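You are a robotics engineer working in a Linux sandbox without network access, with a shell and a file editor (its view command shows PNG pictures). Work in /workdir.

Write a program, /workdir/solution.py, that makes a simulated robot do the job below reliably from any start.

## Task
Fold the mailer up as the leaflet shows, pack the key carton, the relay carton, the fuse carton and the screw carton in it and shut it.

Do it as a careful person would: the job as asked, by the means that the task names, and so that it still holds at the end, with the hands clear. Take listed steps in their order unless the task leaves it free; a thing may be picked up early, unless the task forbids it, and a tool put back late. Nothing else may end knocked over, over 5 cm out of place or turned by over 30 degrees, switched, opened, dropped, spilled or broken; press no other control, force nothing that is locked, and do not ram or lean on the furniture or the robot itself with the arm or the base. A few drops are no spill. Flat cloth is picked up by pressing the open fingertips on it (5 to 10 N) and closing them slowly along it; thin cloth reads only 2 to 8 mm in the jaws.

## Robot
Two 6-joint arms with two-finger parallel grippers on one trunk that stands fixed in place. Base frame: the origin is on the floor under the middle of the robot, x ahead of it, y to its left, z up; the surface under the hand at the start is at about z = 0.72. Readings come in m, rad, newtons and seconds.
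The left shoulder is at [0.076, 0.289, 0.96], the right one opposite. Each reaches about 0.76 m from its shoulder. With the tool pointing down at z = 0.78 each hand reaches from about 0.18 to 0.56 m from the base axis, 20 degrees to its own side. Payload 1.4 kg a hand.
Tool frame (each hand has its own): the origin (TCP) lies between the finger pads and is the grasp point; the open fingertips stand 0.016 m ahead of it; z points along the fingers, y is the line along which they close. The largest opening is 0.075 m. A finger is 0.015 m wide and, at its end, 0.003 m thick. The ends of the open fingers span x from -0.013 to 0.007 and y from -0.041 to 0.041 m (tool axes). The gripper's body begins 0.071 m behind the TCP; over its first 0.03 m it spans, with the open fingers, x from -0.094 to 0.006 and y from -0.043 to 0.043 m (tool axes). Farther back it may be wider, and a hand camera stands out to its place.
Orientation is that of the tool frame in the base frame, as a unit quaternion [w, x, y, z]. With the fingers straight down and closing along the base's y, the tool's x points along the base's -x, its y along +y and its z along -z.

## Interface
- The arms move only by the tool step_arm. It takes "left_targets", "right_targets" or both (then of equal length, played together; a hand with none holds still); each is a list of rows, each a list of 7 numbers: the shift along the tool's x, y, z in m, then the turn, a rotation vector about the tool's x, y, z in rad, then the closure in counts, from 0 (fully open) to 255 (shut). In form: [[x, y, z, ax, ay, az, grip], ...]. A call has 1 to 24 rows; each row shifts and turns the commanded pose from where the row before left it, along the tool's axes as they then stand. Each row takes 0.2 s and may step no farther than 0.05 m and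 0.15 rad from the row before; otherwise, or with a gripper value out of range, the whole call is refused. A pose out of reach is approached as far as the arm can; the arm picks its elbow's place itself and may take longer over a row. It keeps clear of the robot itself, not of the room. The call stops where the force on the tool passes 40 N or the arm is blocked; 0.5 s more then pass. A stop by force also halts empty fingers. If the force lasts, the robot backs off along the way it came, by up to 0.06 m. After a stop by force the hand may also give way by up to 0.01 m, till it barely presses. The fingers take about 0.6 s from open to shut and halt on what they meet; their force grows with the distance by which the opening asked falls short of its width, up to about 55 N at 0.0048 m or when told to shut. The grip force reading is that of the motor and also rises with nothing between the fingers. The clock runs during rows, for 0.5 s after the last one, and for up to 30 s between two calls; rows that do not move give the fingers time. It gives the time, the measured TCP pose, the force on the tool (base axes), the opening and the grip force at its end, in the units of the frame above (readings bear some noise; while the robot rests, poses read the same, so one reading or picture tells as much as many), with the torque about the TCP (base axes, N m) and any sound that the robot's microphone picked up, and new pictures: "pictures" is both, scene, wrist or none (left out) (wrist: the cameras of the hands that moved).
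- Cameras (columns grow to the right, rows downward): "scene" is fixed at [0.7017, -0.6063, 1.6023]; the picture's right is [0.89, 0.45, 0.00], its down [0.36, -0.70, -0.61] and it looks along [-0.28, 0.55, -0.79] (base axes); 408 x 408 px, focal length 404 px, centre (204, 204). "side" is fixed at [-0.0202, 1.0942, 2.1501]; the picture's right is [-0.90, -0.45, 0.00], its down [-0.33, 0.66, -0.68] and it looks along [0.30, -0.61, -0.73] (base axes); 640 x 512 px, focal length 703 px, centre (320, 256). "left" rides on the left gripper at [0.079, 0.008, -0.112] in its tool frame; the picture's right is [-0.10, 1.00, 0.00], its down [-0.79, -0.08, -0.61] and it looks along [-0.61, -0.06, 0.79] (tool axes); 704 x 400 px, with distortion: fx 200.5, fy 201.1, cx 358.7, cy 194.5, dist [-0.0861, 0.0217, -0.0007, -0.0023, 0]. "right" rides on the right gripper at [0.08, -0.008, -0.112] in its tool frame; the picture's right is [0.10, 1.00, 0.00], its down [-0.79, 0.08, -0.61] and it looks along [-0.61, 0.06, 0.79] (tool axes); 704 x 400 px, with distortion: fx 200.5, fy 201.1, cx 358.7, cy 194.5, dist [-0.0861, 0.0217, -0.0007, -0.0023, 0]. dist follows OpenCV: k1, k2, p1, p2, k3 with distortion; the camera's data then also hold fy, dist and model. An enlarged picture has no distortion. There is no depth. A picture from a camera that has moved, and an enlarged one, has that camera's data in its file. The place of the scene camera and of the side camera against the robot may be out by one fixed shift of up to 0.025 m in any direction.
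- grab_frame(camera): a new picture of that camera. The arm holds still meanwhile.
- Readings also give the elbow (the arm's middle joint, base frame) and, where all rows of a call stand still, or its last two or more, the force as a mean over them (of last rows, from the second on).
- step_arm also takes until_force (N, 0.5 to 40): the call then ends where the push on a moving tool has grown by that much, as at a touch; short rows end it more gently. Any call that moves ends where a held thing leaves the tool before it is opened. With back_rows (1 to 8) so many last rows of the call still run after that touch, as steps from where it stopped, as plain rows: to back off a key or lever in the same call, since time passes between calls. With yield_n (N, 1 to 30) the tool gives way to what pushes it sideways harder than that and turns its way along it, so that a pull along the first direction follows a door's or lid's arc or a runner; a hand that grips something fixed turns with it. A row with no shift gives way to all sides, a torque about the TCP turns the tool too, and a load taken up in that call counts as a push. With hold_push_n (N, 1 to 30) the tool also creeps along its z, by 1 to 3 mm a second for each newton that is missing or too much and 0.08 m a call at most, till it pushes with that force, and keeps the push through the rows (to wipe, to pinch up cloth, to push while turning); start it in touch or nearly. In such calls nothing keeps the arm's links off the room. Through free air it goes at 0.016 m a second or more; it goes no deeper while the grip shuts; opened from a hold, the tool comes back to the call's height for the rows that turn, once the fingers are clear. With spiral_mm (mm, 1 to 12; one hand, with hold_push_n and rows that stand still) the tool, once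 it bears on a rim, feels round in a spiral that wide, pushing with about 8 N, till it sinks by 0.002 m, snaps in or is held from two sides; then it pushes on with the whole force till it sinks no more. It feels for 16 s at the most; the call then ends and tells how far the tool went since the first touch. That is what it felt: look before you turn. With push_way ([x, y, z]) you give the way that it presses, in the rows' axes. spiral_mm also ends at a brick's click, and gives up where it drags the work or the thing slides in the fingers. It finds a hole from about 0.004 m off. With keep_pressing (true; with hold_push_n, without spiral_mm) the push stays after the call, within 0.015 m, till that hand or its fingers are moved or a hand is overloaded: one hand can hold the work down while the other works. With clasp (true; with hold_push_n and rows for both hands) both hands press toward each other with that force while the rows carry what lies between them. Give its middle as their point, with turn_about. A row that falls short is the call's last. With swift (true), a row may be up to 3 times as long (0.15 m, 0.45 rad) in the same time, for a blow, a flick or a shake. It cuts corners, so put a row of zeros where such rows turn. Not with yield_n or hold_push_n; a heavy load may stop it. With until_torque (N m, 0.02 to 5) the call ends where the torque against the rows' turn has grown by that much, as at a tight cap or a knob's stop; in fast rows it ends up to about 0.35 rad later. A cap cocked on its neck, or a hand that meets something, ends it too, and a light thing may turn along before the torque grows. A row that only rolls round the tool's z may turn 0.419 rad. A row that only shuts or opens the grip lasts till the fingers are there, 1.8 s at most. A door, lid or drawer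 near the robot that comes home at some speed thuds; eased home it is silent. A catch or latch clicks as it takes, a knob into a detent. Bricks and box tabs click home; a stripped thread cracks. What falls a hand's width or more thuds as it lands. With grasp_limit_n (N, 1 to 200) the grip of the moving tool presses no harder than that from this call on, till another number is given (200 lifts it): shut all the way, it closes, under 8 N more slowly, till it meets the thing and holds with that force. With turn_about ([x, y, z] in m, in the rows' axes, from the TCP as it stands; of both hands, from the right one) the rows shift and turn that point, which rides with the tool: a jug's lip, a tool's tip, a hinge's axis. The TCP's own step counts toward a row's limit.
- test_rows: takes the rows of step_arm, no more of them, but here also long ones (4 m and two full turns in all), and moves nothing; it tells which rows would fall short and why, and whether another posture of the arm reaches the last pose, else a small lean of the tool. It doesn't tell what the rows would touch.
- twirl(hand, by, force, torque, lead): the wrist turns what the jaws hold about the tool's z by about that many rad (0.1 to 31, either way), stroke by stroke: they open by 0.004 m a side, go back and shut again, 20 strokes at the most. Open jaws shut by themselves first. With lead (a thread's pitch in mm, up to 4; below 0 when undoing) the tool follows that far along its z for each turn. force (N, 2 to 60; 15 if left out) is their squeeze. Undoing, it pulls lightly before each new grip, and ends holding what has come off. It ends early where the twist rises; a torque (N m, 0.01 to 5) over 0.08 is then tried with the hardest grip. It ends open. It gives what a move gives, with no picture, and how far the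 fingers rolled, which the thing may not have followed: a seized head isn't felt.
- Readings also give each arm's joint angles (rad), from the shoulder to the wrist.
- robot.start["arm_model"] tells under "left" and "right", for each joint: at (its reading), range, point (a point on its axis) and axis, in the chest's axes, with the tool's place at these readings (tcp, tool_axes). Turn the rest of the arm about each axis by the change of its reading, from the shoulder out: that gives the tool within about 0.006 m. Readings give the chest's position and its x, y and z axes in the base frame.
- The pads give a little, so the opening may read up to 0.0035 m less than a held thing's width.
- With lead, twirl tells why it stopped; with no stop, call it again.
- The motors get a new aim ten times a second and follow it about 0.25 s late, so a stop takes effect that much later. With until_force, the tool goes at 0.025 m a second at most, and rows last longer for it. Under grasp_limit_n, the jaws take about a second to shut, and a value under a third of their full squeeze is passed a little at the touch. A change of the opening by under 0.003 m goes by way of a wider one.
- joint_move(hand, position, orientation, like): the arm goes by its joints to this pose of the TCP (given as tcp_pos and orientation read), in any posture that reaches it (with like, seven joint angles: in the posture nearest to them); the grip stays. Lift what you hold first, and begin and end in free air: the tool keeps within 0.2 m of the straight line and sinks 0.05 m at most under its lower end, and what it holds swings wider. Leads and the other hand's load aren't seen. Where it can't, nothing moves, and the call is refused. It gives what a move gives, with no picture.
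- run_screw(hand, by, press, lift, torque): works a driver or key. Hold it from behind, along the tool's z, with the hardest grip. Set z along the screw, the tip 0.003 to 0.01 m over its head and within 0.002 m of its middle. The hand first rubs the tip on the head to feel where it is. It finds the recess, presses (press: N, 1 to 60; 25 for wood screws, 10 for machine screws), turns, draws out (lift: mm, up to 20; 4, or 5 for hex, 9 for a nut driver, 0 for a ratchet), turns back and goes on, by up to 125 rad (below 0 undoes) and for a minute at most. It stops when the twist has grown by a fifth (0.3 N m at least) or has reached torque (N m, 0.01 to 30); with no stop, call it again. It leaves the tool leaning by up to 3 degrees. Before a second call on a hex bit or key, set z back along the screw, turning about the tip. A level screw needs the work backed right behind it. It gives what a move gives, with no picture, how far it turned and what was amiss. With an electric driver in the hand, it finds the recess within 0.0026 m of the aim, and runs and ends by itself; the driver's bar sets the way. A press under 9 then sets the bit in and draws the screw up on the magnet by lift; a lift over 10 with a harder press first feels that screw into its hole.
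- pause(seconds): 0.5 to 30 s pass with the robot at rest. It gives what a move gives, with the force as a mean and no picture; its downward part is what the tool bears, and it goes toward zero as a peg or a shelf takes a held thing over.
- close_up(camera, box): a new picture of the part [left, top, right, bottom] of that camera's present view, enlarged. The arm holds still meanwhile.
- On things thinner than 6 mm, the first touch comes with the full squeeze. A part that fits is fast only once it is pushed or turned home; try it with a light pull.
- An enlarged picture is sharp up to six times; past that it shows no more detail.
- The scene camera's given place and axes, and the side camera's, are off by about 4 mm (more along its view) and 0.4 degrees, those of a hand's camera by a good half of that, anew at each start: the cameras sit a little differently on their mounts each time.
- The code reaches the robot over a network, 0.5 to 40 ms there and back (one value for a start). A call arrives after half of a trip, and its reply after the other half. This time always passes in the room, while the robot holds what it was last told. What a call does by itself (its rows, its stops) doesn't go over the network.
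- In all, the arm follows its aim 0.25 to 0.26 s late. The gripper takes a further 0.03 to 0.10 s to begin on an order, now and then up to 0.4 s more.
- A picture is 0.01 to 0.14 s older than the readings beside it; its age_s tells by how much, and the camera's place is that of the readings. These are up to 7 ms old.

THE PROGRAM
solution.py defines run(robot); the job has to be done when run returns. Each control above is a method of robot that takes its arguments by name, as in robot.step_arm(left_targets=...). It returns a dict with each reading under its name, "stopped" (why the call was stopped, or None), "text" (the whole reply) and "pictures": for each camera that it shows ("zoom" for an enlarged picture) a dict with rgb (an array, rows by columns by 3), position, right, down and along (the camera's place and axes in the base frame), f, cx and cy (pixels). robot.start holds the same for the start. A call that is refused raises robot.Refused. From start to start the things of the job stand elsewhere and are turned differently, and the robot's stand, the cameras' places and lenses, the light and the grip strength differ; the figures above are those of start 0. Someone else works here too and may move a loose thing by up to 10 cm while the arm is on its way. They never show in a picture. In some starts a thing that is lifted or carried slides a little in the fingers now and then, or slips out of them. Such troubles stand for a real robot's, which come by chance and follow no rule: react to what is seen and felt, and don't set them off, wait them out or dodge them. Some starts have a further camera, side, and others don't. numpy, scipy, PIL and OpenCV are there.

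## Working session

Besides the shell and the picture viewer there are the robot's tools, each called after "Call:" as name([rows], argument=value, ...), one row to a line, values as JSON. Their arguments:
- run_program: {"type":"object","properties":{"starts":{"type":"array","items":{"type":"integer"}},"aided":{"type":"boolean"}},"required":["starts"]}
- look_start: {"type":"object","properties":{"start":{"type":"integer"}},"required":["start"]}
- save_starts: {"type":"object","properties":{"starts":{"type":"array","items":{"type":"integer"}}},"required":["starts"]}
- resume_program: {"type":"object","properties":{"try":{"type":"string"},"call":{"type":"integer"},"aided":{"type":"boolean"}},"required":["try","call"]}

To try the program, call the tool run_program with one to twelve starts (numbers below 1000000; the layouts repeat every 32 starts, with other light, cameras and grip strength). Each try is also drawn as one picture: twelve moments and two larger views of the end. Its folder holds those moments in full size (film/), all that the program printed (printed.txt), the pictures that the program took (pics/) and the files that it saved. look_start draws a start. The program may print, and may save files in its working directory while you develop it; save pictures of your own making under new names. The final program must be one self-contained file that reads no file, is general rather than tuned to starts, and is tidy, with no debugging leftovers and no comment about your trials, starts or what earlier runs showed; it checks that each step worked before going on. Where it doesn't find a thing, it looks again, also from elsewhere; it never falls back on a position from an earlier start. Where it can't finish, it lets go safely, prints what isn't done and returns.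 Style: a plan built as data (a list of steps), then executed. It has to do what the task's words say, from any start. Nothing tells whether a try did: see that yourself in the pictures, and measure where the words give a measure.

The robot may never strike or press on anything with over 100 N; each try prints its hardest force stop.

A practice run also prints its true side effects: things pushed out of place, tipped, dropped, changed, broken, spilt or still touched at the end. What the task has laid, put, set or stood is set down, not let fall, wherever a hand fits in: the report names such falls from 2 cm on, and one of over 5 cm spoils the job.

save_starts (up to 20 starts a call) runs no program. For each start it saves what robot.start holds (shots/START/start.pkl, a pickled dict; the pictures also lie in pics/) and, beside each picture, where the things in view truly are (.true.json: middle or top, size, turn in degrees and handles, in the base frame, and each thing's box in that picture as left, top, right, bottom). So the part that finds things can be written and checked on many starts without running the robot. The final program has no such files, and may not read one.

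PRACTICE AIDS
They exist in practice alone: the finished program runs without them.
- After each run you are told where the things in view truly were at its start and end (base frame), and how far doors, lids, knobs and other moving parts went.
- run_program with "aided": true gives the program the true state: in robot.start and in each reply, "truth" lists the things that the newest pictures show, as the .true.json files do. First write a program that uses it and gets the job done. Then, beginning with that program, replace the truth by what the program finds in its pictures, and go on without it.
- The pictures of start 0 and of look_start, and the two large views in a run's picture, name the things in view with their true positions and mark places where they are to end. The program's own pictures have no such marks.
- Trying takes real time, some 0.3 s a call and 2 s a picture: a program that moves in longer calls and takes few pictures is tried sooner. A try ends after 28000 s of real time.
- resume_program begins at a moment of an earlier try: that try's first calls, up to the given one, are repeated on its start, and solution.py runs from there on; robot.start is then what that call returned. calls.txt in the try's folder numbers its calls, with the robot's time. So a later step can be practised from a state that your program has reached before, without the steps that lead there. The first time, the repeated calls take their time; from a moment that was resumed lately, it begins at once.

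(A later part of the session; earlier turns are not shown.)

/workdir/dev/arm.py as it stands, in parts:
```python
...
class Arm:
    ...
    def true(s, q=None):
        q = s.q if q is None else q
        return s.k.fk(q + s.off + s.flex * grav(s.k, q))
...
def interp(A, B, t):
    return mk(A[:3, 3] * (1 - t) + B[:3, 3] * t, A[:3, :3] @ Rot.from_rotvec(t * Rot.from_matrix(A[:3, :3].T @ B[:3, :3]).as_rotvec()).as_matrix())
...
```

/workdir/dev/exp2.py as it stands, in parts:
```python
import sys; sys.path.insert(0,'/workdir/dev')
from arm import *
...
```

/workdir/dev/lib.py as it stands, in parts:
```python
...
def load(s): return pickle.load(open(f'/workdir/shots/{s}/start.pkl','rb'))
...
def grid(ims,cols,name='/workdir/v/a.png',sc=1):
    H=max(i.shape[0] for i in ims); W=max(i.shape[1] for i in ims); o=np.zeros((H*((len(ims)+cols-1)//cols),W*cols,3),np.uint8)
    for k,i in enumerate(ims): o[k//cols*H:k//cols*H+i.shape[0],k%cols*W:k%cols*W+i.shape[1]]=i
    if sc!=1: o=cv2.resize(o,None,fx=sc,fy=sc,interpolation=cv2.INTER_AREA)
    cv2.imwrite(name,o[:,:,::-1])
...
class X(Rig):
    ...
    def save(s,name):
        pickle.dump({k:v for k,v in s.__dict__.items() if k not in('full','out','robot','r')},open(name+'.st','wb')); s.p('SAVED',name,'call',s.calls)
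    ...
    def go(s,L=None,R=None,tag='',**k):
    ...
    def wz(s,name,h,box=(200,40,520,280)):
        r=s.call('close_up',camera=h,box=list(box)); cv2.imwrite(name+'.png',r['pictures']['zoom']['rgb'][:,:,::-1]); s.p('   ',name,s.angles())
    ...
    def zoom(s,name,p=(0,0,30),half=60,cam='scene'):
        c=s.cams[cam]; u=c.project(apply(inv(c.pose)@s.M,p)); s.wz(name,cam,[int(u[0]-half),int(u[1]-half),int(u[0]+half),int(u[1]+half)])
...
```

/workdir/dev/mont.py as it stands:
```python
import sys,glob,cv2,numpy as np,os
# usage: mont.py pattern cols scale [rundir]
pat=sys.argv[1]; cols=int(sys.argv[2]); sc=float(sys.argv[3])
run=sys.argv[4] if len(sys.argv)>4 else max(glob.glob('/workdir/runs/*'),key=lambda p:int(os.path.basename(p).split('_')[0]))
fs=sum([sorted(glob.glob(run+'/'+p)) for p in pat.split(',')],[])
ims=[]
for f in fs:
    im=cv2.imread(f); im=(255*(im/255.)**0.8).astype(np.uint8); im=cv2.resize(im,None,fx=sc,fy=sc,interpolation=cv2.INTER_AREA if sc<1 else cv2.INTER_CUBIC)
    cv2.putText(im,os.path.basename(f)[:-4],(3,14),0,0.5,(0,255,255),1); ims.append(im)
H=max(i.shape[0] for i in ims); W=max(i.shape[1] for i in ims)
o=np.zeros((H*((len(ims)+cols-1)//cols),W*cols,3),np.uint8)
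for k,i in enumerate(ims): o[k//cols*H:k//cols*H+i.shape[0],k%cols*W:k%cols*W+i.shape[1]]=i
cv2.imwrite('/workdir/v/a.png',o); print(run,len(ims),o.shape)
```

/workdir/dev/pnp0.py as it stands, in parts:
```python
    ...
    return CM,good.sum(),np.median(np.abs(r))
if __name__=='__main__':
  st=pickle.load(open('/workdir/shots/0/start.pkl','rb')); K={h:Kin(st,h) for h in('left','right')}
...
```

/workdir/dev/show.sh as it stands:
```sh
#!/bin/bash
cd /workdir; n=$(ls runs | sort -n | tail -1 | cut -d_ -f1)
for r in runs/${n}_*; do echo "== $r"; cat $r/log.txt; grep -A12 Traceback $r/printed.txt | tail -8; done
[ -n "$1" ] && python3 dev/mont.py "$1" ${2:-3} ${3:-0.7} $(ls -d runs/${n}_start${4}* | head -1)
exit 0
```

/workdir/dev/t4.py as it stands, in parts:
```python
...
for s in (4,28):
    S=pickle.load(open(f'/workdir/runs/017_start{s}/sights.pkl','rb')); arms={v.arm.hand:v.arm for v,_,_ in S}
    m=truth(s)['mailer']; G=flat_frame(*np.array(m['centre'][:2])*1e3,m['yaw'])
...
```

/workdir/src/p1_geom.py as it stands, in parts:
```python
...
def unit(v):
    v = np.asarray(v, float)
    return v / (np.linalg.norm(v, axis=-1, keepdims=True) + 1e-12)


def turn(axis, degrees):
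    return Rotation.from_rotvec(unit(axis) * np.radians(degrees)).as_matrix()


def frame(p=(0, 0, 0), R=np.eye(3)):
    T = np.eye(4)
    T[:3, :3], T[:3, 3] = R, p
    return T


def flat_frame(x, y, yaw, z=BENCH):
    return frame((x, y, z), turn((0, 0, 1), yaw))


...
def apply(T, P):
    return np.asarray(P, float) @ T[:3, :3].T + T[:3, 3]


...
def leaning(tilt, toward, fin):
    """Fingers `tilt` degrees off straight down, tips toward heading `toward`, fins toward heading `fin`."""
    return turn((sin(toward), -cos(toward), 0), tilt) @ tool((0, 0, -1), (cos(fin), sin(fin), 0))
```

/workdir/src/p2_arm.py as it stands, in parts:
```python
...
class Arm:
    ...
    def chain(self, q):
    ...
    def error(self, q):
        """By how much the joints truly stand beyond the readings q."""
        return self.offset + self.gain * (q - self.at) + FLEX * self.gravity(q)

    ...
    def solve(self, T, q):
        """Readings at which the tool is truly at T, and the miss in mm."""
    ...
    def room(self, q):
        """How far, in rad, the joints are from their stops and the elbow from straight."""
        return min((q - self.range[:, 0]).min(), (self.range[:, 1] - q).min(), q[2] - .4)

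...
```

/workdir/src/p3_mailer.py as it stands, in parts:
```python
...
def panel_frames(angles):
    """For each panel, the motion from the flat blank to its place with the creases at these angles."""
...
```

View /workdir/v/a.png

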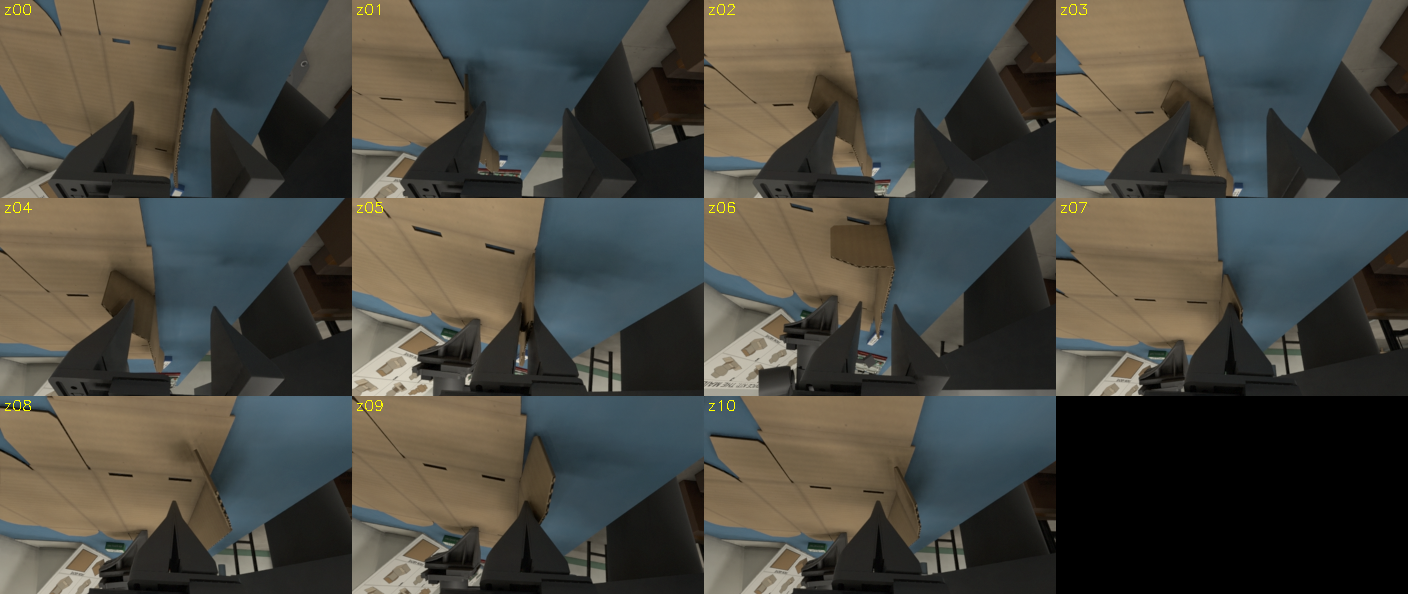

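View /workdir/start0/pics/000_side.png

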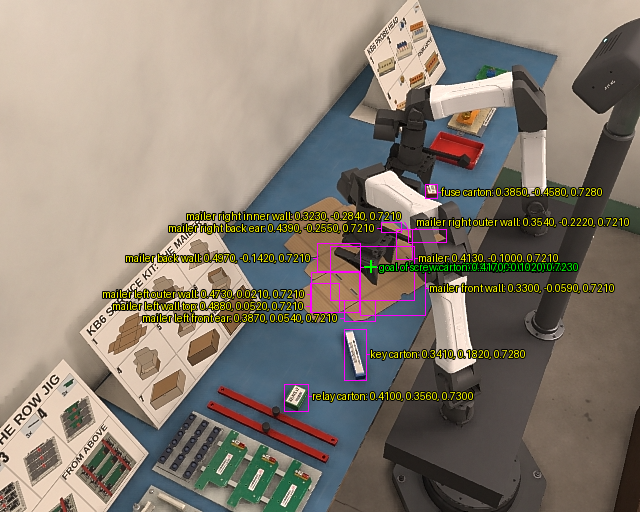

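```bash
cd /workdir; ls v; cat runs/022_start28/log.txt; cat runs/021_start28/log.txt; python3 -c "
import json
d=json.load(open('shots/28/pics/'+sorted(__import__('os').listdir('shots/28/pics'))[0].split('.')[0]+'.true.json'))
for t in d['things']: print({k:v for k,v in t.items() if k!='box'})
" | cut -c1-330
```

```text
a.png
b.png
layouts.png
away t=120.4 R[61,-101,92] e[1,-1,2] F[0,0,0] 
    z00 F=80 lfe=-12 rfe=-12 M[-3,1,1],1,0
pre t=122.6 R[138,-89,29] e[0,-2,-1] F[0,-1,1] 
    z01 F=80 lfe=-12 rfe=-12 M[-2,1,1],1,0
90 t=125.5 R[133,-45,36] e[27,-19,-4] F[10,-6,10] 
    z02 F=94 lfe=-12 rfe=36 M[-3,1,1],1,0
150 t=127.5 R[133,-45,38] e[67,-4,0] F[17,-2,14] 
    z03 F=94 lfe=-12 rfe=37 M[-3,1,1],1,0
back t=129.0 R[131,-41,38] e[11,-11,-2] F[2,0,3] 
    z04 F=93 lfe=-12 rfe=43 rwt=1 M[-3,1,1],1,0
150 t=130.7 R[82,-39,38] e[16,2,0] F[4,1,3] 
pinch t=133.0 R[62,-63,35] e[2,3,2] F[-1,1,-5] gap7.8 
    z05 F=79 lfe=-12 rfe=172 rwt=1 M[-3,1,2],1,0
 t=134.6 R[62,-63,35] e[2,3,2] F[1,0,-1] 
lift t=136.5 R[80,-75,94] e[0,0,1] F[0,0,-1] 
    z06 F=70 lfe=-12 rfe=91 M[-3,1,1],1,0
over t=137.6 R[61,-31,99] e[1,-1,-1] F[0,-1,0] 
rev0 t=141.9 R[143,-69,33] e[1,-8,-1] F[1,2,0] 
    z07 F=70 lfe=-12 rfe=-4 M[-3,1,1],1,0
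back t=143.5 R[103,-25,40] e[1,1,-1] F[-1,-1,0] 
    z08 F=70 lfe=-12 rfe=29 M[-3,1,1],1,0
rev-100 t=147.8 R[101,-75,33] e[3,33,8] F[2,3,2] 
    z09 F=66 lfe=-12 rfe=-9 M[-3,0,1],1,0
back t=150.0 R[128,-37,38] e[-1,-1,0] F[0,0,1] 
    z10 F=67 lfe=-12 rfe=16 M[-3,0,1],1,0
SAVED s5 call 87
arc t=65.0 R[61,-90,45] e[1,-3,0] F[2,-5,-2] 
    z04 F=63 M[-3,0,1],1,0
to90 t=67.1 R[60,-59,52] e[0,0,1] F[1,-5,1] 
    z10a F=91 M[-3,0,1],1,0
back t=69.7 R[62,-116,19] e[2,-2,-1] F[1,0,0] 
    z10b F=44 M[-3,0,1],1,0
to120 t=73.8 R[57,-38,45] e[-3,-1,-1] F[0,-5,2] 
    z11a F=118 M[-3,0,1],1,0
back t=76.2 R[61,-101,37] e[1,-1,1] F[-1,1,0] 
    z11b F=59 M[-3,0,1],1,0
to145 t=79.9 R[57,-24,35] e[-3,-2,4] F[0,-5,7] 
    z12a F=138 lfe=-6 rfe=-6 M[-3,0,1],1,0
back t=82.5 R[61,-77,49] e[1,-1,0] F[-1,0,0] 
    z12b F=74 lfe=-1 rfe=-1 M[-3,0,1],1,0
to170 t=85.8 R[59,-16,29] e[-1,-4,18] F[0,-4,18] 
    z13a F=147 lfe=-27 rfe=-27 M[-3,0,1],1,0
back t=88.3 R[62,-59,49] e[2,-5,-1] F[-1,0,-2] 
    z13b F=95 lfe=-12 rfe=-12 M[-3,0,1],1,0
    z2 F=93 lfe=-12 rfe=-12 M[-3,1,1],1,0
SAVED s4 call 62
{'name': 'mailer', 'centre': [0.373, -0.12, 0.721], 'size': [0.206, 0.123, 0.003], 'yaw': -91.0, 'tilt': 0, 'foot_top_z': [0.72, 0.723]}
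{'name': 'key carton', 'centre': [0.305, 0.154, 0.728], 'size': [0.138, 0.024, 0.016], 'yaw': -101.0, 'tilt': 0, 'foot_top_z': [0.72, 0.736]}
{'name': 'mailer inside', 'top': [0.377, -0.12, 0.723], 'size': [0.162, 0.096], 'yaw': -91.0}
{'name': 'relay carton', 'centre': [0.5, 0.094, 0.73], 'size': [0.05, 0.036, 0.021], 'yaw': -6.0, 'tilt': 0, 'foot_top_z': [0.72, 0.741]}
{'name': 'fuse carton', 'centre': [0.466, -0.332, 0.728], 'size': [0.042, 0.03, 0.016], 'yaw': -17.0, 'tilt': 0, 'foot_top_z': [0.72, 0.736]}
{'name': 'screw carton', 'centre': [0.334, -0.416, 0.728], 'size': [0.046, 0.034, 0.016], 'yaw': -169.0, 'tilt': 0, 'foot_top_z': [0.72, 0.736]}
{'name': 'mailer left front ear', 'centre': [0.283, 0.009, 0.721], 'handles': [[0.288, 0.031, 0.721]], 'moves': 'turns', 'axis': [1.0, -0.02, 0.0], 'pivot': [0.281, -0.019, 0.721], 'now': -0.0, 'shut_open': [90.0, 0.0]}
{'name': 'mailer left outer wall', 'centre': [0.375, 0.015, 0.721], 'moves': 'turns', 'axis': [1.0, -0.02, 0.0], 'pivot': [0.375, -0.017, 0.721], 'now': 0.0, 'shut_open': [90.0, 0.0]}
{'name': 'mailer left wall top', 'centre': [0.376, 0.05, 0.721], 'moves': 'turns', 'axis': [1.0, -0.02, 0.0], 'pivot': [0.376, 0.046, 0.721], 'now': 0.0, 'shut_open': [90.0, 0.0]}
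{'name': 'mailer right front ear', 'centre': [0.28, -0.246, 0.721], 'handles': [[0.283, -0.268, 0.721]], 'moves': 'turns', 'axis': [-1.0, 0.02, 0.0], 'pivot': [0.278, -0.218, 0.721], 'now': -0.0, 'shut_open': [90.0, 0.0]}
{'name': 'mailer front wall', 'centre': [0.28, -0.119, 0.721], 'moves': 'turns', 'axis': [0.02, 1.0, 0.0], 'pivot': [0.312, -0.119, 0.721], 'now': 0.0, 'shut_open': [90.0, 0.0]}
{'name': 'mailer right outer wall', 'centre': [0.371, -0.255, 0.721], 'moves': 'turns', 'axis': [-1.0, 0.02, 0.0], 'pivot': [0.372, -0.223, 0.721], 'now': 0.0, 'shut_open': [90.0, 0.0]}
{'name': 'mailer left inner wall', 'centre': [0.376, 0.084, 0.721], 'handles': [[0.377, 0.107, 0.721]], 'moves': 'turns', 'axis': [1.0, -0.02, 0.0], 'pivot': [0.376, 0.053, 0.721], 'now': 0.0, 'shut_open': [90.0, 0.0]}
{'name': 'mailer right wall top', 'centre': [0.371, -0.29, 0.721], 'moves': 'turns', 'axis': [-1.0, 0.02, 0.0], 'pivot': [0.371, -0.286, 0.721], 'now': 0.0, 'shut_open': [90.0, 0.0]}
{'name': 'mailer right inner wall', 'centre': [0.37, -0.324, 0.721], 'handles': [[0.37, -0.347, 0.721]], 'moves': 'turns', 'axis': [-1.0, 0.02, 0.0], 'pivot': [0.371, -0.293, 0.721], 'now': 0.0, 'shut_open': [90.0, 0.0]}
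{'name': 'mailer right back ear', 'centre': [0.463, -0.249, 0.721], 'handles': [[0.459, -0.271, 0.721]], 'moves': 'turns', 'axis': [-1.0, 0.02, 0.0], 'pivot': [0.465, -0.221, 0.721], 'now': 0.0, 'shut_open': [90.0, 0.0]}
```

```bash
cd /workdir; cat > dev/chk.py <<'EOF'
import sys; sys.path.insert(0,'/workdir/dev')
from lib import *
from scipy.spatial import cKDTree
def boxpts(lo,hi,st=8):
    g=[np.linspace(a,b,max(2,int((b-a)/st)+1)) for a,b in zip(lo,hi)]
    P=np.stack(np.meshgrid(*g,indexing='ij'),-1).reshape(-1,3)
    return P[(np.isclose(P,lo)|np.isclose(P,hi)).any(1)]
def cyl(a,b,r,st=10):
    a,b=np.array(a,float),np.array(b,float); d=unit(b-a); u=unit(np.cross(d,(0.3,0.5,0.8))); v=np.cross(d,u)
    return np.array([a+(b-a)*t+r*(u*cos(k)+v*sin(k)) for t in np.linspace(0,1,int(np.linalg.norm(b-a)/st)+2) for k in range(0,360,24)])
_F=[]
for z in np.arange(16,-60,-3.):
    xm=np.interp(-z,[-16,-6,6,25,38,47,50],[-5,-14,-23,-42,-56,-74,-94]); th=np.interp(-z,[-16,-4,8,55],[3,7,9,28])
    for x in np.linspace(6.5,xm,int((6.5-xm)/4)+2):
        for y in (0,th): _F.append((x,y,z))
_F=np.array(_F)
_B=np.vstack([boxpts((-94,-43,-83),(6,43,-60)),cyl((-44,0,-83),(-44,0,-150),29),boxpts((64,-24,-142),(108,24,-98)),boxpts((-15,-12,-135),(64,12,-120))])
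def hand(gap): 
    f=_F+(0,gap/2,0); return np.vstack([f,f*(1,-1,1)]),_B
def armpts(a,T,q):
    _,A,P=a.chain(q+a.error(q))
    return np.vstack([cyl(P[5],P[4],32),cyl(P[4],P[3],34),cyl(P[3],P[2],32,20),cyl(P[4]-A[4]*35,P[4]+A[4]*35,30),cyl(P[3]-A[3]*38,P[3]+A[3]*38,30)])
def panel_dist(P,ang,skip=()):
    out={}
    for n,T in panel_frames(ang).items():
        if n in skip: continue
        Q=apply(inv(T),P); O=np.array(PANELS[n][3],float); A,B=O,np.roll(O,-1,0)
        d=Q[:,None,:2]-A; e=B-A; t=np.clip((d*e).sum(-1)/((e*e).sum(-1)+1e-9),0,1); dd=np.linalg.norm(d-t[...,None]*e,axis=-1).min(1)
        ins=((((A[:,1]>Q[:,1,None])!=(B[:,1]>Q[:,1,None]))&(Q[:,0,None]<A[:,0]+(Q[:,1,None]-A[:,1])*e[:,0]/(e[:,1]+1e-12))).sum(1)%2)==1
        out[n]=np.hypot(np.where(ins,0,dd),Q[:,2]-1.4)-1.4
    return out
def ab(n): return {'floor':'fl','front':'F','back':'B'}.get(n) or (n if ' ' not in n else ''.join(w[0] for w in n.split()))
class C:
    def __init__(s,x0=385,y0=-60,yaw=-90,start=28):
        st=load(start); s.arms={h:Arm(st,h) for h in HANDS}; s.M=flat_frame(x0,y0,yaw); s.ims=[]
    def check(s,ang,L=None,R=None,tag='',draw=False,thr=12):
        """L,R=(p,R,gap,tip)"""
        o=tag+' '; pts={}
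        for h,w in zip(HANDS,(L,R)):
            if w is None: continue
            p,Rm,gap,tip=w; a=s.arms[h]; T=frame(p,Rm)@frame(-np.array(tip,float)); q,miss=a.solve(s.M@T,a.at); f,b=hand(gap)
            f,b=apply(T,f),apply(T,b); l=apply(inv(s.M),armpts(a,None,q)); pts[h]=np.vstack([f,b,l]); room=a.room(q)
            k=np.argmin(np.minimum(q-a.range[:,0],a.range[:,1]-q))
            o+=f"| {h[0].upper()} room {room:.2f}{'(j%d)'%k if room<.15 else ''}{' MISS%.0f'%miss if miss>1 else ''} "
            far=np.linalg.norm(f-p,axis=1)>14
            for nm,P in(('f',f[far]),('b',np.vstack([b,l]))):
                for n,d in panel_dist(P,ang).items():
                    if d.min()<(thr if nm=='b' else 3): o+=f"{nm}:{ab(n)}={d.min():.0f} "
            if b[:,2].min()<12: o+=f'bench={b[:,2].min():.0f} '
            W=apply(s.M,pts[h][:len(f)+len(b)+200]); d=np.hypot(np.maximum(W[:,0]-160,0),np.maximum(np.abs(W[:,2]-870)-20,0)).min()
            if d<25: o+=f'plat={d:.0f} '
        if len(pts)==2: o+=f"| hands={cKDTree(pts['left']).query(pts['right'])[0].min():.0f}"
        print(o)
        if draw: s.draw(ang,pts,tag)
    def draw(s,ang,pts,tag):
        row=[]
        for U in (np.array([[1,0,0],[0,-1,0]]),np.array([[1,0,0],[0,0,-1]]),np.array([[0,1,0],[0,0,-1]])):
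            im=np.full((330,470,3),255,np.uint8); c=np.array([235,190 if U[1,1] else 310]); f=lambda P:(P@U.T*.85+c).round().astype(int)
            for h,P in pts.items():
                u=f(P); u=u[(u>=0).all(1)&(u<(470,330)).all(1)]; im[u[:,1],u[:,0]]=(0,0,255) if h=='left' else (220,0,0)
            for n,T in panel_frames(ang).items(): cv2.polylines(im,[f(apply(T,[(*v,1.4) for v in PANELS[n][3]])).astype(np.int32)],True,(0,130,0),1)
            cv2.putText(im,tag,(4,14),0,.45,(0,0,0)); row.append(im)
        s.ims+=row
    def show(s): grid(s.ims,3)
def both(**k): return {f'{h} {n.replace("_"," ")}':v for n,v in k.items() for h in HANDS}
if __name__=='__main__':
    c=C(); a=c.arms['right']; T,A,P=a.chain(a.at); print(apply(inv(T),P)); print(A@T[:3,:3]); print(a.range, a.at, P)
EOF
python3 dev/chk.py; cat runs/018_start28/log.txt | head -30
```

```text
[[ 260.42  -69.9    68.09]
 [ 240.79  -65.09   27.3 ]
 [ 202.32  -53.94 -233.69]
 [ -43.8     0.72 -240.28]
 [ -82.5     8.56 -166.28]
 [ -43.98   -0.06 -130.98]]
[[-0.    0.01 -1.  ]
 [ 0.22  0.98  0.01]
 [ 0.22  0.98  0.01]
 [ 0.22  0.98  0.01]
 [ 0.98 -0.22  0.  ]
 [-0.   -0.    1.  ]]
[[-2.58  3.02]
 [-1.54  2.06]
 [ 0.03  3.05]
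 [-1.54  1.54]
 [ 0.03  3.11]
 [-2.06  2.06]] [0.22 0.15 1.63 1.36 1.56 0.22] [[  59.9 -300.2  919.2]
 [  79.4 -295.8  960.1]
 [ 117.1 -287.4 1221.3]
 [ 363.1 -232.4 1229.2]
 [ 402.  -223.7 1155.4]
 [ 363.6 -232.  1119.9]]
cal 0.65 [0,-3] -0.8 off[21,-1,-17,-32,22,-80] g[-7,-9,-7,-7,4,3] off[-9,-5,-14,5,16,65] g[-10,-2,3,-2,12,2]
SAVED s0 call 12
pre t=17.1 L[-149,-1,149] e[1,-1,-1] F[0,0,-1] R[40,-52,40] e[0,-1,0] F[1,0,1] 
low t=19.0 R[42,-55,3] e[2,-5,1] F[0,0,7] 
press t=20.9 R[42,-60,0] e[2,-9,-2] F[0,3,25] 
    z00  M[-3,0,1],1,0
pinch t=26.6 R[42,-59,0] e[2,-9,-2] F[-1,1,25] gap70.1 
    z01  M[-3,-1,2],1,0
SAVED s1 call 18
roll0 t=28.8 R[41,-57,1] e[1,-6,-1] F[-3,-3,23] gap66.8 
    z10 F=2 M[-3,-1,1],1,0
 66.8
roll-3 t=30.9 R[41,-56,1] e[1,-6,-1] F[-1,-2,21] gap66.8 
    z11 F=6 M[-3,-1,1],1,0
 66.8
roll-8 t=32.2 R[42,-56,0] e[2,-6,-2] F[-1,-2,22] gap66.3 
    z12 F=12 M[-3,-1,1],1,0
 66.3
roll-20 t=34.2 R[42,-54,0] e[2,-4,-2] F[0,-2,21] gap65.7 
    z13 F=25 M[-3,-1,1],1,0
 65.69999999999999
roll-35 t=36.4 R[40,-45,-9] e[0,5,-11] F[0,0,15] gap37.4 
    z14 F=9 M[-3,0,2],1,0
 37.400000000000006
SAVED s2 call 28
open t=38.1 R[41,-60,3] e[1,-9,0] F[-1,0,9] 
up t=39.4 R[37,-51,50] e[-3,0,0] F[0,1,0] 
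    z20 F=9 M[-3,0,2],1,0
```

```bash
cd /workdir; cat > dev/c1.py <<'EOF'
from chk import *
for x0,y0 in((373,-120),(385,-60),(360,0)):
    c=C(x0,y0); print(x0,y0)
    for t in (0,15,30): c.check({},R=((82,197,2.8),leaning(t,90,90),75,(1,39,16)),tag=f'wingpinch{t}')
    for t in (0,15,30): c.check({},R=((82,197,2.8),turn((0,1,0),-30)@leaning(t,90,90),63,(1,33,16)),tag=f'wingpinch rolled{t}')
    L=((-60,-30,2.8),leaning(10,0,0),0,TIP)
    Rr=leaning(50,180,90)
    def back(th,X,r,off=7): return apply(panel_frames({'back':th})['back'],(X,61.5+r,-off))
    c.check({'right wing':15},L,((135,195,4),Rr,0,TIP),'under',x0==385)
    c.check({'right wing':30,'back':40},L,(back(40,110,130,2),Rr,0,TIP),'40')
    c.check({'right wing':15,'back':80},L,(back(80,75,100),Rr,0,TIP),'80',x0==385)
    c.check({'right wing':15,'back':100,'lid':-10},L,(back(100,70,50),Rr,0,TIP),'100')
    c.check({'right wing':15,'back':138,'lid':-48},L,(back(138,70,50),Rr,0,TIP),'138',x0==385)
    if x0==385: c.show()
EOF
cd dev; python3 c1.py
```

```text
373 -120
wingpinch0 | R room -0.32(j2) MISS24 
wingpinch15 | R room 0.66 
wingpinch30 | R room 1.16 
wingpinch rolled0 | R room -0.41(j3) MISS47 
wingpinch rolled15 | R room 0.26 
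wingpinch rolled30 | R room 0.92 
under | L room 0.86 | R room -0.09(j3) MISS35 f:rw=-1 | hands=171
40 | L room 0.86 | R room -0.18(j3) f:rw=-1 | hands=165
80 | L room 0.86 | R room 0.58 f:lid=-1 f:rw=-1 b:rw=-1 | hands=87
100 | L room 0.86 b:tuck=11 | R room 0.66 f:B=2 b:lid=8 b:rw=6 | hands=75
138 | L room 0.86 b:lid=0 b:tuck=-1 b:lw=9 | R room 0.66 b:lid=12 b:rw=11 | hands=67
385 -60
wingpinch0 | R room -0.37(j2) MISS40 
wingpinch15 | R room 0.41 
wingpinch30 | R room 1.00 
wingpinch rolled0 | R room -0.44(j3) MISS72 
wingpinch rolled15 | R room -0.37(j2) MISS23 
wingpinch rolled30 | R room 0.64 
under | L room 0.98 | R room 0.02(j3) MISS33 f:rw=-1 | hands=201
40 | L room 0.98 | R room -0.11(j3) f:rw=-1 | hands=166
80 | L room 0.98 | R room 0.66 f:lid=-1 f:rw=-1 b:rw=-1 | hands=87
100 | L room 0.98 b:lid=9 b:tuck=7 | R room 0.66 f:B=2 b:lid=8 b:rw=6 | hands=75
138 | L room 0.98 b:lid=-0 b:tuck=-1 b:lw=9 | R room 0.66 b:lid=12 b:rw=11 | hands=67
360 0
wingpinch0 | R room -0.35(j2) MISS33 
wingpinch15 | R room 0.49 
wingpinch30 | R room 1.03 
wingpinch rolled0 | R room -0.43(j3) MISS73 
wingpinch rolled15 | R room -0.34(j2) MISS29 
wingpinch rolled30 | R room 0.49 
under | L room 1.13 | R room -0.18(j2) f:rw=-1 | hands=201
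40 | L room 1.13 | R room 0.54 f:rw=-1 | hands=166
80 | L room 1.13 | R room 0.68 f:lid=-1 f:rw=-1 b:rw=-1 | hands=87
100 | L room 1.13 b:lid=7 b:tuck=5 | R room 0.69 f:B=2 b:lid=8 b:rw=6 | hands=75
138 | L room 1.13 b:lid=-1 b:tuck=-1 b:lw=9 | R room 0.69 b:lid=12 b:rw=11 | hands=67
```

View /workdir/v/a.png

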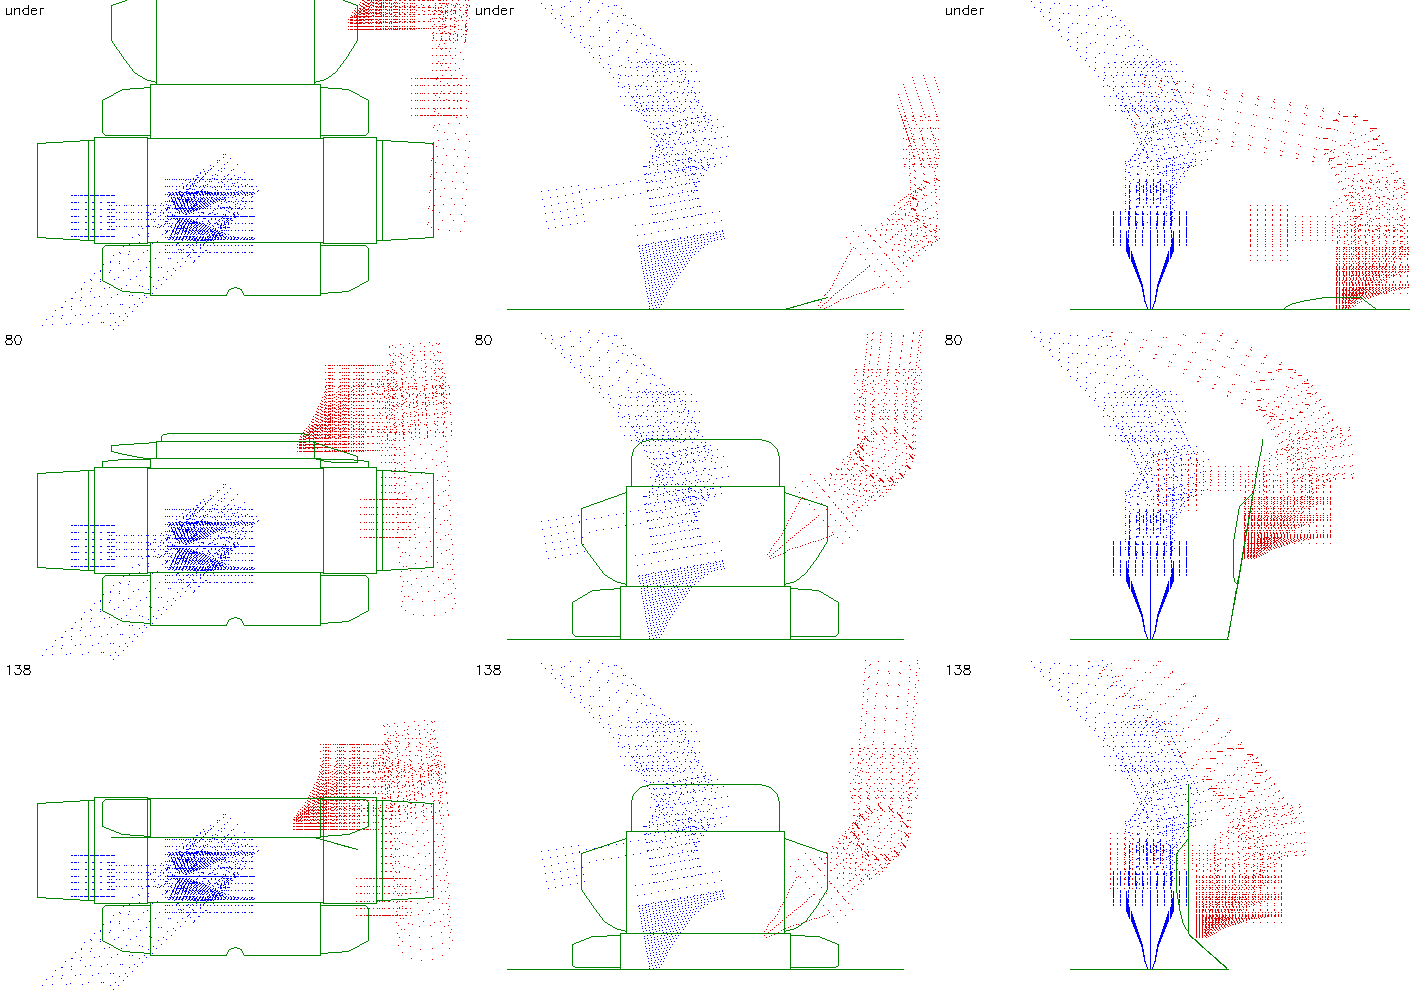

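```bash
cd /workdir; ls runs/018_start28 | head -30; cat runs/018_start28/solution.py 2>/dev/null; cat > dev/c1.py <<'EOF'
from chk import *
for x0,y0 in((373,-120),(400,30),(330,-130)):
    c=C(x0,y0); print(x0,y0)
    for t in (25,35): c.check({},R=((82,197,2.8),turn((0,1,0),-30)@leaning(t,90,90),63,(6,33,16)),tag=f'wingpinch rolled{t}')
    for s in (40,50,60):
      for t in (20,30,40): c.check({'right wing':15},None,((135,190,4),turn((0,1,0),s)@leaning(t,90,90),0,(6,0,16)),f'under{s} {t}')
EOF
cd dev; python3 c1.py
```

```text
calls.txt
film
film.png
full.txt
log.txt
pics
printed.txt
s0.st
s1.st
s2.st
sights.pkl
solution.py
z00.png
z01.png
z10.png
z11.png
z12.png
z13.png
z14.png
z20.png
import sys; sys.path.insert(0,'/workdir/dev')
from lib import *
def run(robot):
    x=X(robot); x.calib(); x.save('s0')
    if x.start==28: p,out,fin=(40,-50.5),-90,180
    else: p,out,fin=(160,0),0,90
    R=lambda t: leaning(t,out+180,fin)
    sy=np.sign(R(0)[:2,1]@[cos(out),sin(out)]); t=(1,-39*sy,16)
    x.go(to((-150,0,150)),to((*p,40),R(3),opening=75,tip=t),tag='pre')
    x.go(R=[to((*p,8),speed=10),to((*p,2),push=(0,0,-2),speed=3)],tag='low')
    x.go(R=to((*p,2),push=(0,0,-20)),speed=4,tag='press',wait=2)
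    x.wz('z00','right')
    x.go(R=to((*p,2),push=(0,0,-20),opening=0),tag='pinch',wait=1,grasp_limit_n=11)
    x.wz('z01','right')
    x.save('s1')
    t=(1,-36.5*sy,16)
    for k,a in enumerate((0,-3,-8,-20,-35)):
        x.go(R=to((*p,2),R(a),push=(0,0,-20),tip=t),spin=.008 if k<2 else .04,tag=f'roll{a}'); x.wz(f'z1{k}','right'); x.p(x.r['text'].count('x') and '', x.arms['right'].gap)
        if x.arms['right'].gap<50: break
    x.save('s2')
    x.go(R=to((*p,3),push=(0,0,-10),opening=75),tag='open',wait=3)
    x.go(R=to((*p,50)),tag='up'); x.wz('z20','right')
373 -120
wingpinch rolled25 | R room 0.74 
wingpinch rolled35 | R room 0.92 
under40 20 | R room 0.83 f:rw=-1 
under40 30 | R room 0.86 f:rw=-1 
under40 40 | R room 0.91 f:rw=-1 b:ro=3 b:rt=2 b:ri=6 bench=5 
under50 20 | R room 0.65 f:rw=-1 
under50 30 | R room 0.68 f:rw=-1 
under50 40 | R room 0.75 f:rw=-1 b:ro=1 b:rt=0 b:ri=1 bench=-0 
under60 20 | R room 0.48 f:rw=-1 bench=2 
under60 30 | R room 0.52 f:rw=-1 b:ri=4 bench=-0 
under60 40 | R room 0.61 f:rw=-1 b:ro=-1 b:rt=1 b:ri=-1 bench=-6 
400 30
wingpinch rolled25 | R room -0.37(j2) MISS36 
wingpinch rolled35 | R room -0.18(j2) MISS1 
under40 20 | R room 0.73 f:rw=-1 
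under40 30 | R room 1.00 f:rw=-1 
under40 40 | R room 1.05 f:rw=-1 b:ro=3 b:rt=2 b:ri=6 bench=5 
under50 20 | R room 0.77 f:rw=-1 
under50 30 | R room 0.89 f:rw=-1 
under50 40 | R room 0.92 f:rw=-1 b:ro=1 b:rt=0 b:ri=1 bench=-0 
under60 20 | R room 0.62 f:rw=-1 bench=2 
under60 30 | R room 0.75 f:rw=-1 b:ri=4 bench=-0 
under60 40 | R room 0.74 f:rw=-1 b:ro=-1 b:rt=1 b:ri=-1 bench=-6 
330 -130
wingpinch rolled25 | R room 0.93 
wingpinch rolled35 | R room 0.91 
under40 20 | R room 0.82 f:rw=-1 
under40 30 | R room 0.83 f:rw=-1 
under40 40 | R room 0.88 f:rw=-1 b:ro=3 b:rt=2 b:ri=6 bench=5 
under50 20 | R room 0.64 f:rw=-1 
under50 30 | R room 0.66 f:rw=-1 
under50 40 | R room 0.72 f:rw=-1 b:ro=1 b:rt=0 b:ri=1 bench=-0 
under60 20 | R room 0.46 f:rw=-1 bench=2 
under60 30 | R room 0.50 f:rw=-1 b:ri=4 bench=-0 
under60 40 | R room 0.57 f:rw=-1 b:ro=-1 b:rt=1 b:ri=-1 bench=-6 
```

```bash
cd /workdir; cat > dev/ops.py <<'EOF'
from lib import *
def G(x,h,path,**k): return x.go(**{'L' if h=='left' else 'R':path},**k)
def pinch_lift(x,h,p,out,R0,tx=1,end=-25,tag='',pic=None):
    """p: near finger; out: heading from near finger to the free edge"""
    R=lambda t: turn((-sin(out),cos(out),0),t)@R0
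    sy=np.sign(R0[:2,1]@[cos(out),sin(out)]); t=(tx,-39*sy,16)
    G(x,h,to((*p,40),R(3),opening=75,tip=t),tag=tag+'pre')
    G(x,h,[to((*p,8),speed=10),to((*p,2),push=(0,0,-2),speed=3),to((*p,2),push=(0,0,-2))],tag='low')
    G(x,h,to((*p,2),push=(0,0,-20)),speed=4,tag='press',wait=2)
    G(x,h,to((*p,2),push=(0,0,-20),opening=0),tag='pinch',wait=1,grasp_limit_n=11)
    t=(tx,-36.5*sy,16)
    G(x,h,to((*p,2),R(-3),push=(0,0,-20),tip=t),spin=.008,tag='roll')
    G(x,h,to((*p,2),R(end),push=(0,0,-20),tip=t),spin=.04,tag='roll')
    if pic: x.wz(pic+'a',h)
    G(x,h,to((*p,3),push=(0,0,-10),opening=75),tag='open',wait=3,grasp_limit_n=200)
    G(x,h,to((*p,50)),tag='up')
    if pic: x.wz(pic+'b',h)
def hold(x,h,p,R,f=20,tip=TIP):
    G(x,h,[to((*p,90),R,opening=0,tip=tip),to((*p,15),speed=20),to((*p,2),push=(0,0,-2),speed=4),to((*p,2),push=(0,0,-2)),to((*p,2),push=(0,0,-f))],tag='hold',wait=2)
def on(panel,p,**ang): return apply(panel_frames({k.replace('_',' '):v for k,v in ang.items()})[panel],p)
def resume(robot,f):
    x=X(robot,'/workdir/runs/'+f)
    for a in x.arms.values():
        if not hasattr(a,'torque'): a.torque=np.zeros(3)
    return x
EOF
cat > solution.py <<'EOF'
import sys; sys.path.insert(0,'/workdir/dev')
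from ops import *
def run(robot):
    x=resume(robot,'018_start28/s0.st')
    x.go(to((-150,0,150)),to((150,100,120),leaning(25,90,90)),tag='pre')
    pinch_lift(x,'right',(82,197),0,leaning(25,90,90),tx=6,end=-28,pic='z0')
    x.go(R=to((150,190,70),turn((0,1,0),45)@leaning(22,90,90),tip=(6,0,16),opening=0),tag='turn')
    hold(x,'left',(-60,-30),leaning(10,0,0))
    x.save('s1')
    x.go(R=[to((160,190,30)),to((160,190,0),push=(0,0,-2),speed=6)],tag='down',wait=2); x.wz('z1','right')
    x.go(R=[to((135,190,0),push=(-2,0,-2),speed=6)],tag='in',wait=2); x.wz('z2','right')
    Rr=lambda t: turn((0,1,0),45)@leaning(t,90,90)
    def b(th,X,r,t,f=2,off=3): return to(on('back',(X,61.5+r,-off),back=th),Rr(t),push=(-1,-f*sin(th),f*cos(th)))
    x.go(R=[b(5,130,130,22),b(15,122,130,22),b(30,112,130,20)],speed=10,tag='30'); x.zoom('z3',(0,60,60),80)
    x.go(R=[b(45,100,130,15),b(60,90,125,10)],speed=12,tag='60'); x.zoom('z4',(0,60,60),80)
    x.go(R=[b(75,80,110,0),b(90,70,85,0,3)],speed=12,tag='90'); x.zoom('z5',(0,60,60),80)
    x.save('s2')
    x.go(R=[b(95,65,52,0,4),b(110,65,50,0,6)],speed=10,tag='110'); x.zoom('z6',(0,60,60),80)
    x.go(R=[b(125,65,50,0,9),b(138,65,50,0,11)],speed=6,tag='138'); x.zoom('z7',(0,60,60),80)
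    x.go(R=[b(110,65,50,0,0),b(85,65,55,0,0),to((110,110,70)),to((200,110,90))],speed=15,tag='back'); x.zoom('z8',(0,60,60),80)
    x.save('s3')
EOF
```

```text
(no output)
```

Call:
resume_program(try="018_start28", call=12, aided=true)

```text
start 28: the program ran to its end; ended at 63 s after 30 calls; force stops 0; side effects: kit box is still touched; picture: runs/023_start28/film.png
truly, at the start (base frame, m): mailer middle [0.373, -0.12, 0.721], turned -91.0 degrees; key carton middle [0.305, 0.154, 0.728], turned -101.0 degrees; mailer inside top [0.377, -0.12, 0.723], turned -91.0 degrees; relay carton middle [0.5, 0.094, 0.73], turned -6.0 degrees; fuse carton middle [0.466, -0.332, 0.728], turned -17.0 degrees; screw carton middle [0.334, -0.416, 0.728], turned -169.0 degrees; mailer left front ear middle [0.283, 0.009, 0.721], turned to -0.0 degrees (shut 90.0, open 0.0); mailer left outer wall middle [0.375, 0.015, 0.721], turned to 0.0 degrees (shut 90.0, open 0.0); mailer left wall top middle [0.376, 0.05, 0.721], turned to 0.0 degrees (shut 90.0, open 0.0); mailer right front ear middle [0.28, -0.246, 0.721], turned to -0.0 degrees (shut 90.0, open 0.0); mailer front wall middle [0.28, -0.119, 0.721], turned to 0.0 degrees (shut 90.0, open 0.0); mailer right outer wall middle [0.371, -0.255, 0.721], turned to 0.0 degrees (shut 90.0, open 0.0); mailer left inner wall middle [0.376, 0.084, 0.721], turned to 0.0 degrees (shut 90.0, open 0.0); mailer right wall top middle [0.371, -0.29, 0.721], turned to 0.0 degrees (shut 90.0, open 0.0); mailer right inner wall middle [0.37, -0.324, 0.721], turned to 0.0 degrees (shut 90.0, open 0.0); mailer right back ear middle [0.463, -0.249, 0.721], turned to 0.0 degrees (shut 90.0, open 0.0)
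truly, at the end (base frame, m): mailer middle [0.373, -0.119, 0.721], turned -91.0 degrees; key carton middle [0.305, 0.154, 0.728], turned -101.0 degrees; mailer inside top [0.377, -0.119, 0.723], turned -91.0 degrees; relay carton middle [0.5, 0.094, 0.73], turned -6.0 degrees; fuse carton middle [0.466, -0.332, 0.728], turned -17.0 degrees; screw carton middle [0.334, -0.416, 0.728], turned -169.0 degrees; mailer left outer wall middle [0.374, 0.016, 0.722], turned to 0.0 degrees (shut 90.0, open 0.0); mailer left front ear middle [0.282, 0.009, 0.722], turned to 0.0 degrees (shut 90.0, open 0.0); mailer front wall middle [0.28, -0.118, 0.722], turned to 0.0 degrees (shut 90.0, open 0.0); mailer left wall top middle [0.375, 0.051, 0.722], turned to -0.0 degrees (shut 90.0, open 0.0); mailer right back ear middle [0.463, -0.248, 0.722], turned to 0.2 degrees (shut 90.0, open 0.0); mailer left back ear middle [0.466, 0.007, 0.722], turned to 0.0 degrees (shut 90.0, open 0.0); mailer back wall middle [0.466, -0.12, 0.722], turned to 0.0 degrees (shut 90.0, open 0.0); mailer left inner wall middle [0.375, 0.085, 0.722], turned to -0.0 degrees (shut 90.0, open 0.0); mailer right lid wing middle [0.557, -0.234, 0.733], turned to 30.2 degrees (shut 90.0, open 0.0); mailer right inner wall middle [0.37, -0.323, 0.722], turned to -0.0 degrees (shut 90.0, open 0.0)
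truly, parts that move: mailer left front ear turns from 90 (shut) to 0 (open) degrees: -0 at the start, -0 to -0 on the way, 0 at the end; mailer left outer wall turns from 90 (shut) to 0 (open) degrees: 0 at the start, 0 to 0 on the way, 0 at the end; mailer left wall top turns from 90 (shut) to 0 (open) degrees: 0 at the start, 0 to 0 on the way, -0 at the end; mailer right front ear turns from 90 (shut) to 0 (open) degrees: -0 at the start, -0 to 0.1 on the way, 0.1 at the end; mailer front wall turns from 90 (shut) to 0 (open) degrees: 0 at the start, 0 to 0 on the way, 0 at the end; mailer right outer wall turns from 90 (shut) to 0 (open) degrees: 0 at the start, 0 to 0.1 on the way, 0.1 at the end; mailer left inner wall turns from 90 (shut) to 0 (open) degrees: 0 at the start, 0 to 0 on the way, -0 at the end; mailer right wall top turns from 90 (shut) to 0 (open) degrees: 0 at the start, 0 to 0 on the way, -0 at the end
```

```bash
cd /workdir; dev/show.sh 'z*.png' 4 0.55
```

```text
== runs/023_start28
pre t=14.4 L[-149,0,150] e[1,0,0] F[0,0,-1] R[149,100,120] e[-1,0,0] F[0,0,-1] 
pre t=15.9 R[82,197,40] e[0,0,0] F[1,-2,0] 
low t=18.0 R[81,193,3] e[-1,-4,1] F[1,-1,5] 
press t=19.9 R[85,192,-1] e[3,-5,-3] F[0,-1,22] 
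pinch t=25.6 R[84,192,-1] e[2,-5,-3] F[-1,0,23] gap73.1 
roll t=29.1 R[77,193,0] e[-5,-4,-2] F[0,-2,21] gap58.5 
roll t=32.1 R[79,193,-2] e[-3,-4,-4] F[1,1,19] gap52.4 
    z0a rlw=30 M[-4,0,2],1,0
open t=33.8 R[88,193,3] e[6,-4,0] F[1,-2,10] 
up t=35.1 R[86,197,48] e[4,0,-2] F[0,0,-1] 
    z0b rlw=10 M[-4,-1,2],1,0
turn t=37.8 R[150,189,71] e[0,-1,1] F[0,-3,1] 
hold t=44.3 L[-60,-31,5] e[0,-1,3] F[0,-1,23] 
SAVED s1 call 26
down t=46.6 R[161,185,1] e[1,-5,1] F[0,-2,3] 
    z1 rlw=10 M[-4,-1,1],1,0
in t=48.5 R[136,187,0] e[1,-3,0] F[3,-1,2] 
    z2 rlw=10 M[-4,0,1],1,0
30 t=51.1 R[112,175,61] e[0,-1,-2] F[1,2,-1] 
    z3 B=8 lid=4 rlw=58 M[-4,0,1],1,0
60 t=53.0 R[83,117,110] e[-7,-11,2] F[1,3,-1] 
    z4 rlw=30 M[-4,0,1],1,0
90 t=55.1 R[64,46,88] e[-6,-20,2] F[0,2,0] 
    z5  M[-4,0,1],1,0
SAVED s2 call 36
110 t=57.1 R[62,6,43] e[-3,-43,-7] F[0,0,-1] 
    z6  M[-4,0,1],1,0
138 t=58.8 R[72,-29,19] e[7,-57,-20] F[0,2,0] 
    z7  M[-4,0,1],1,0
back t=63.0 R[199,110,91] e[-1,0,1] F[-3,-4,1] 
    z8 rlw=30 M[-4,0,1],1,0
SAVED s3 call 42
runs/023_start28 10 (672, 1548, 3)
```

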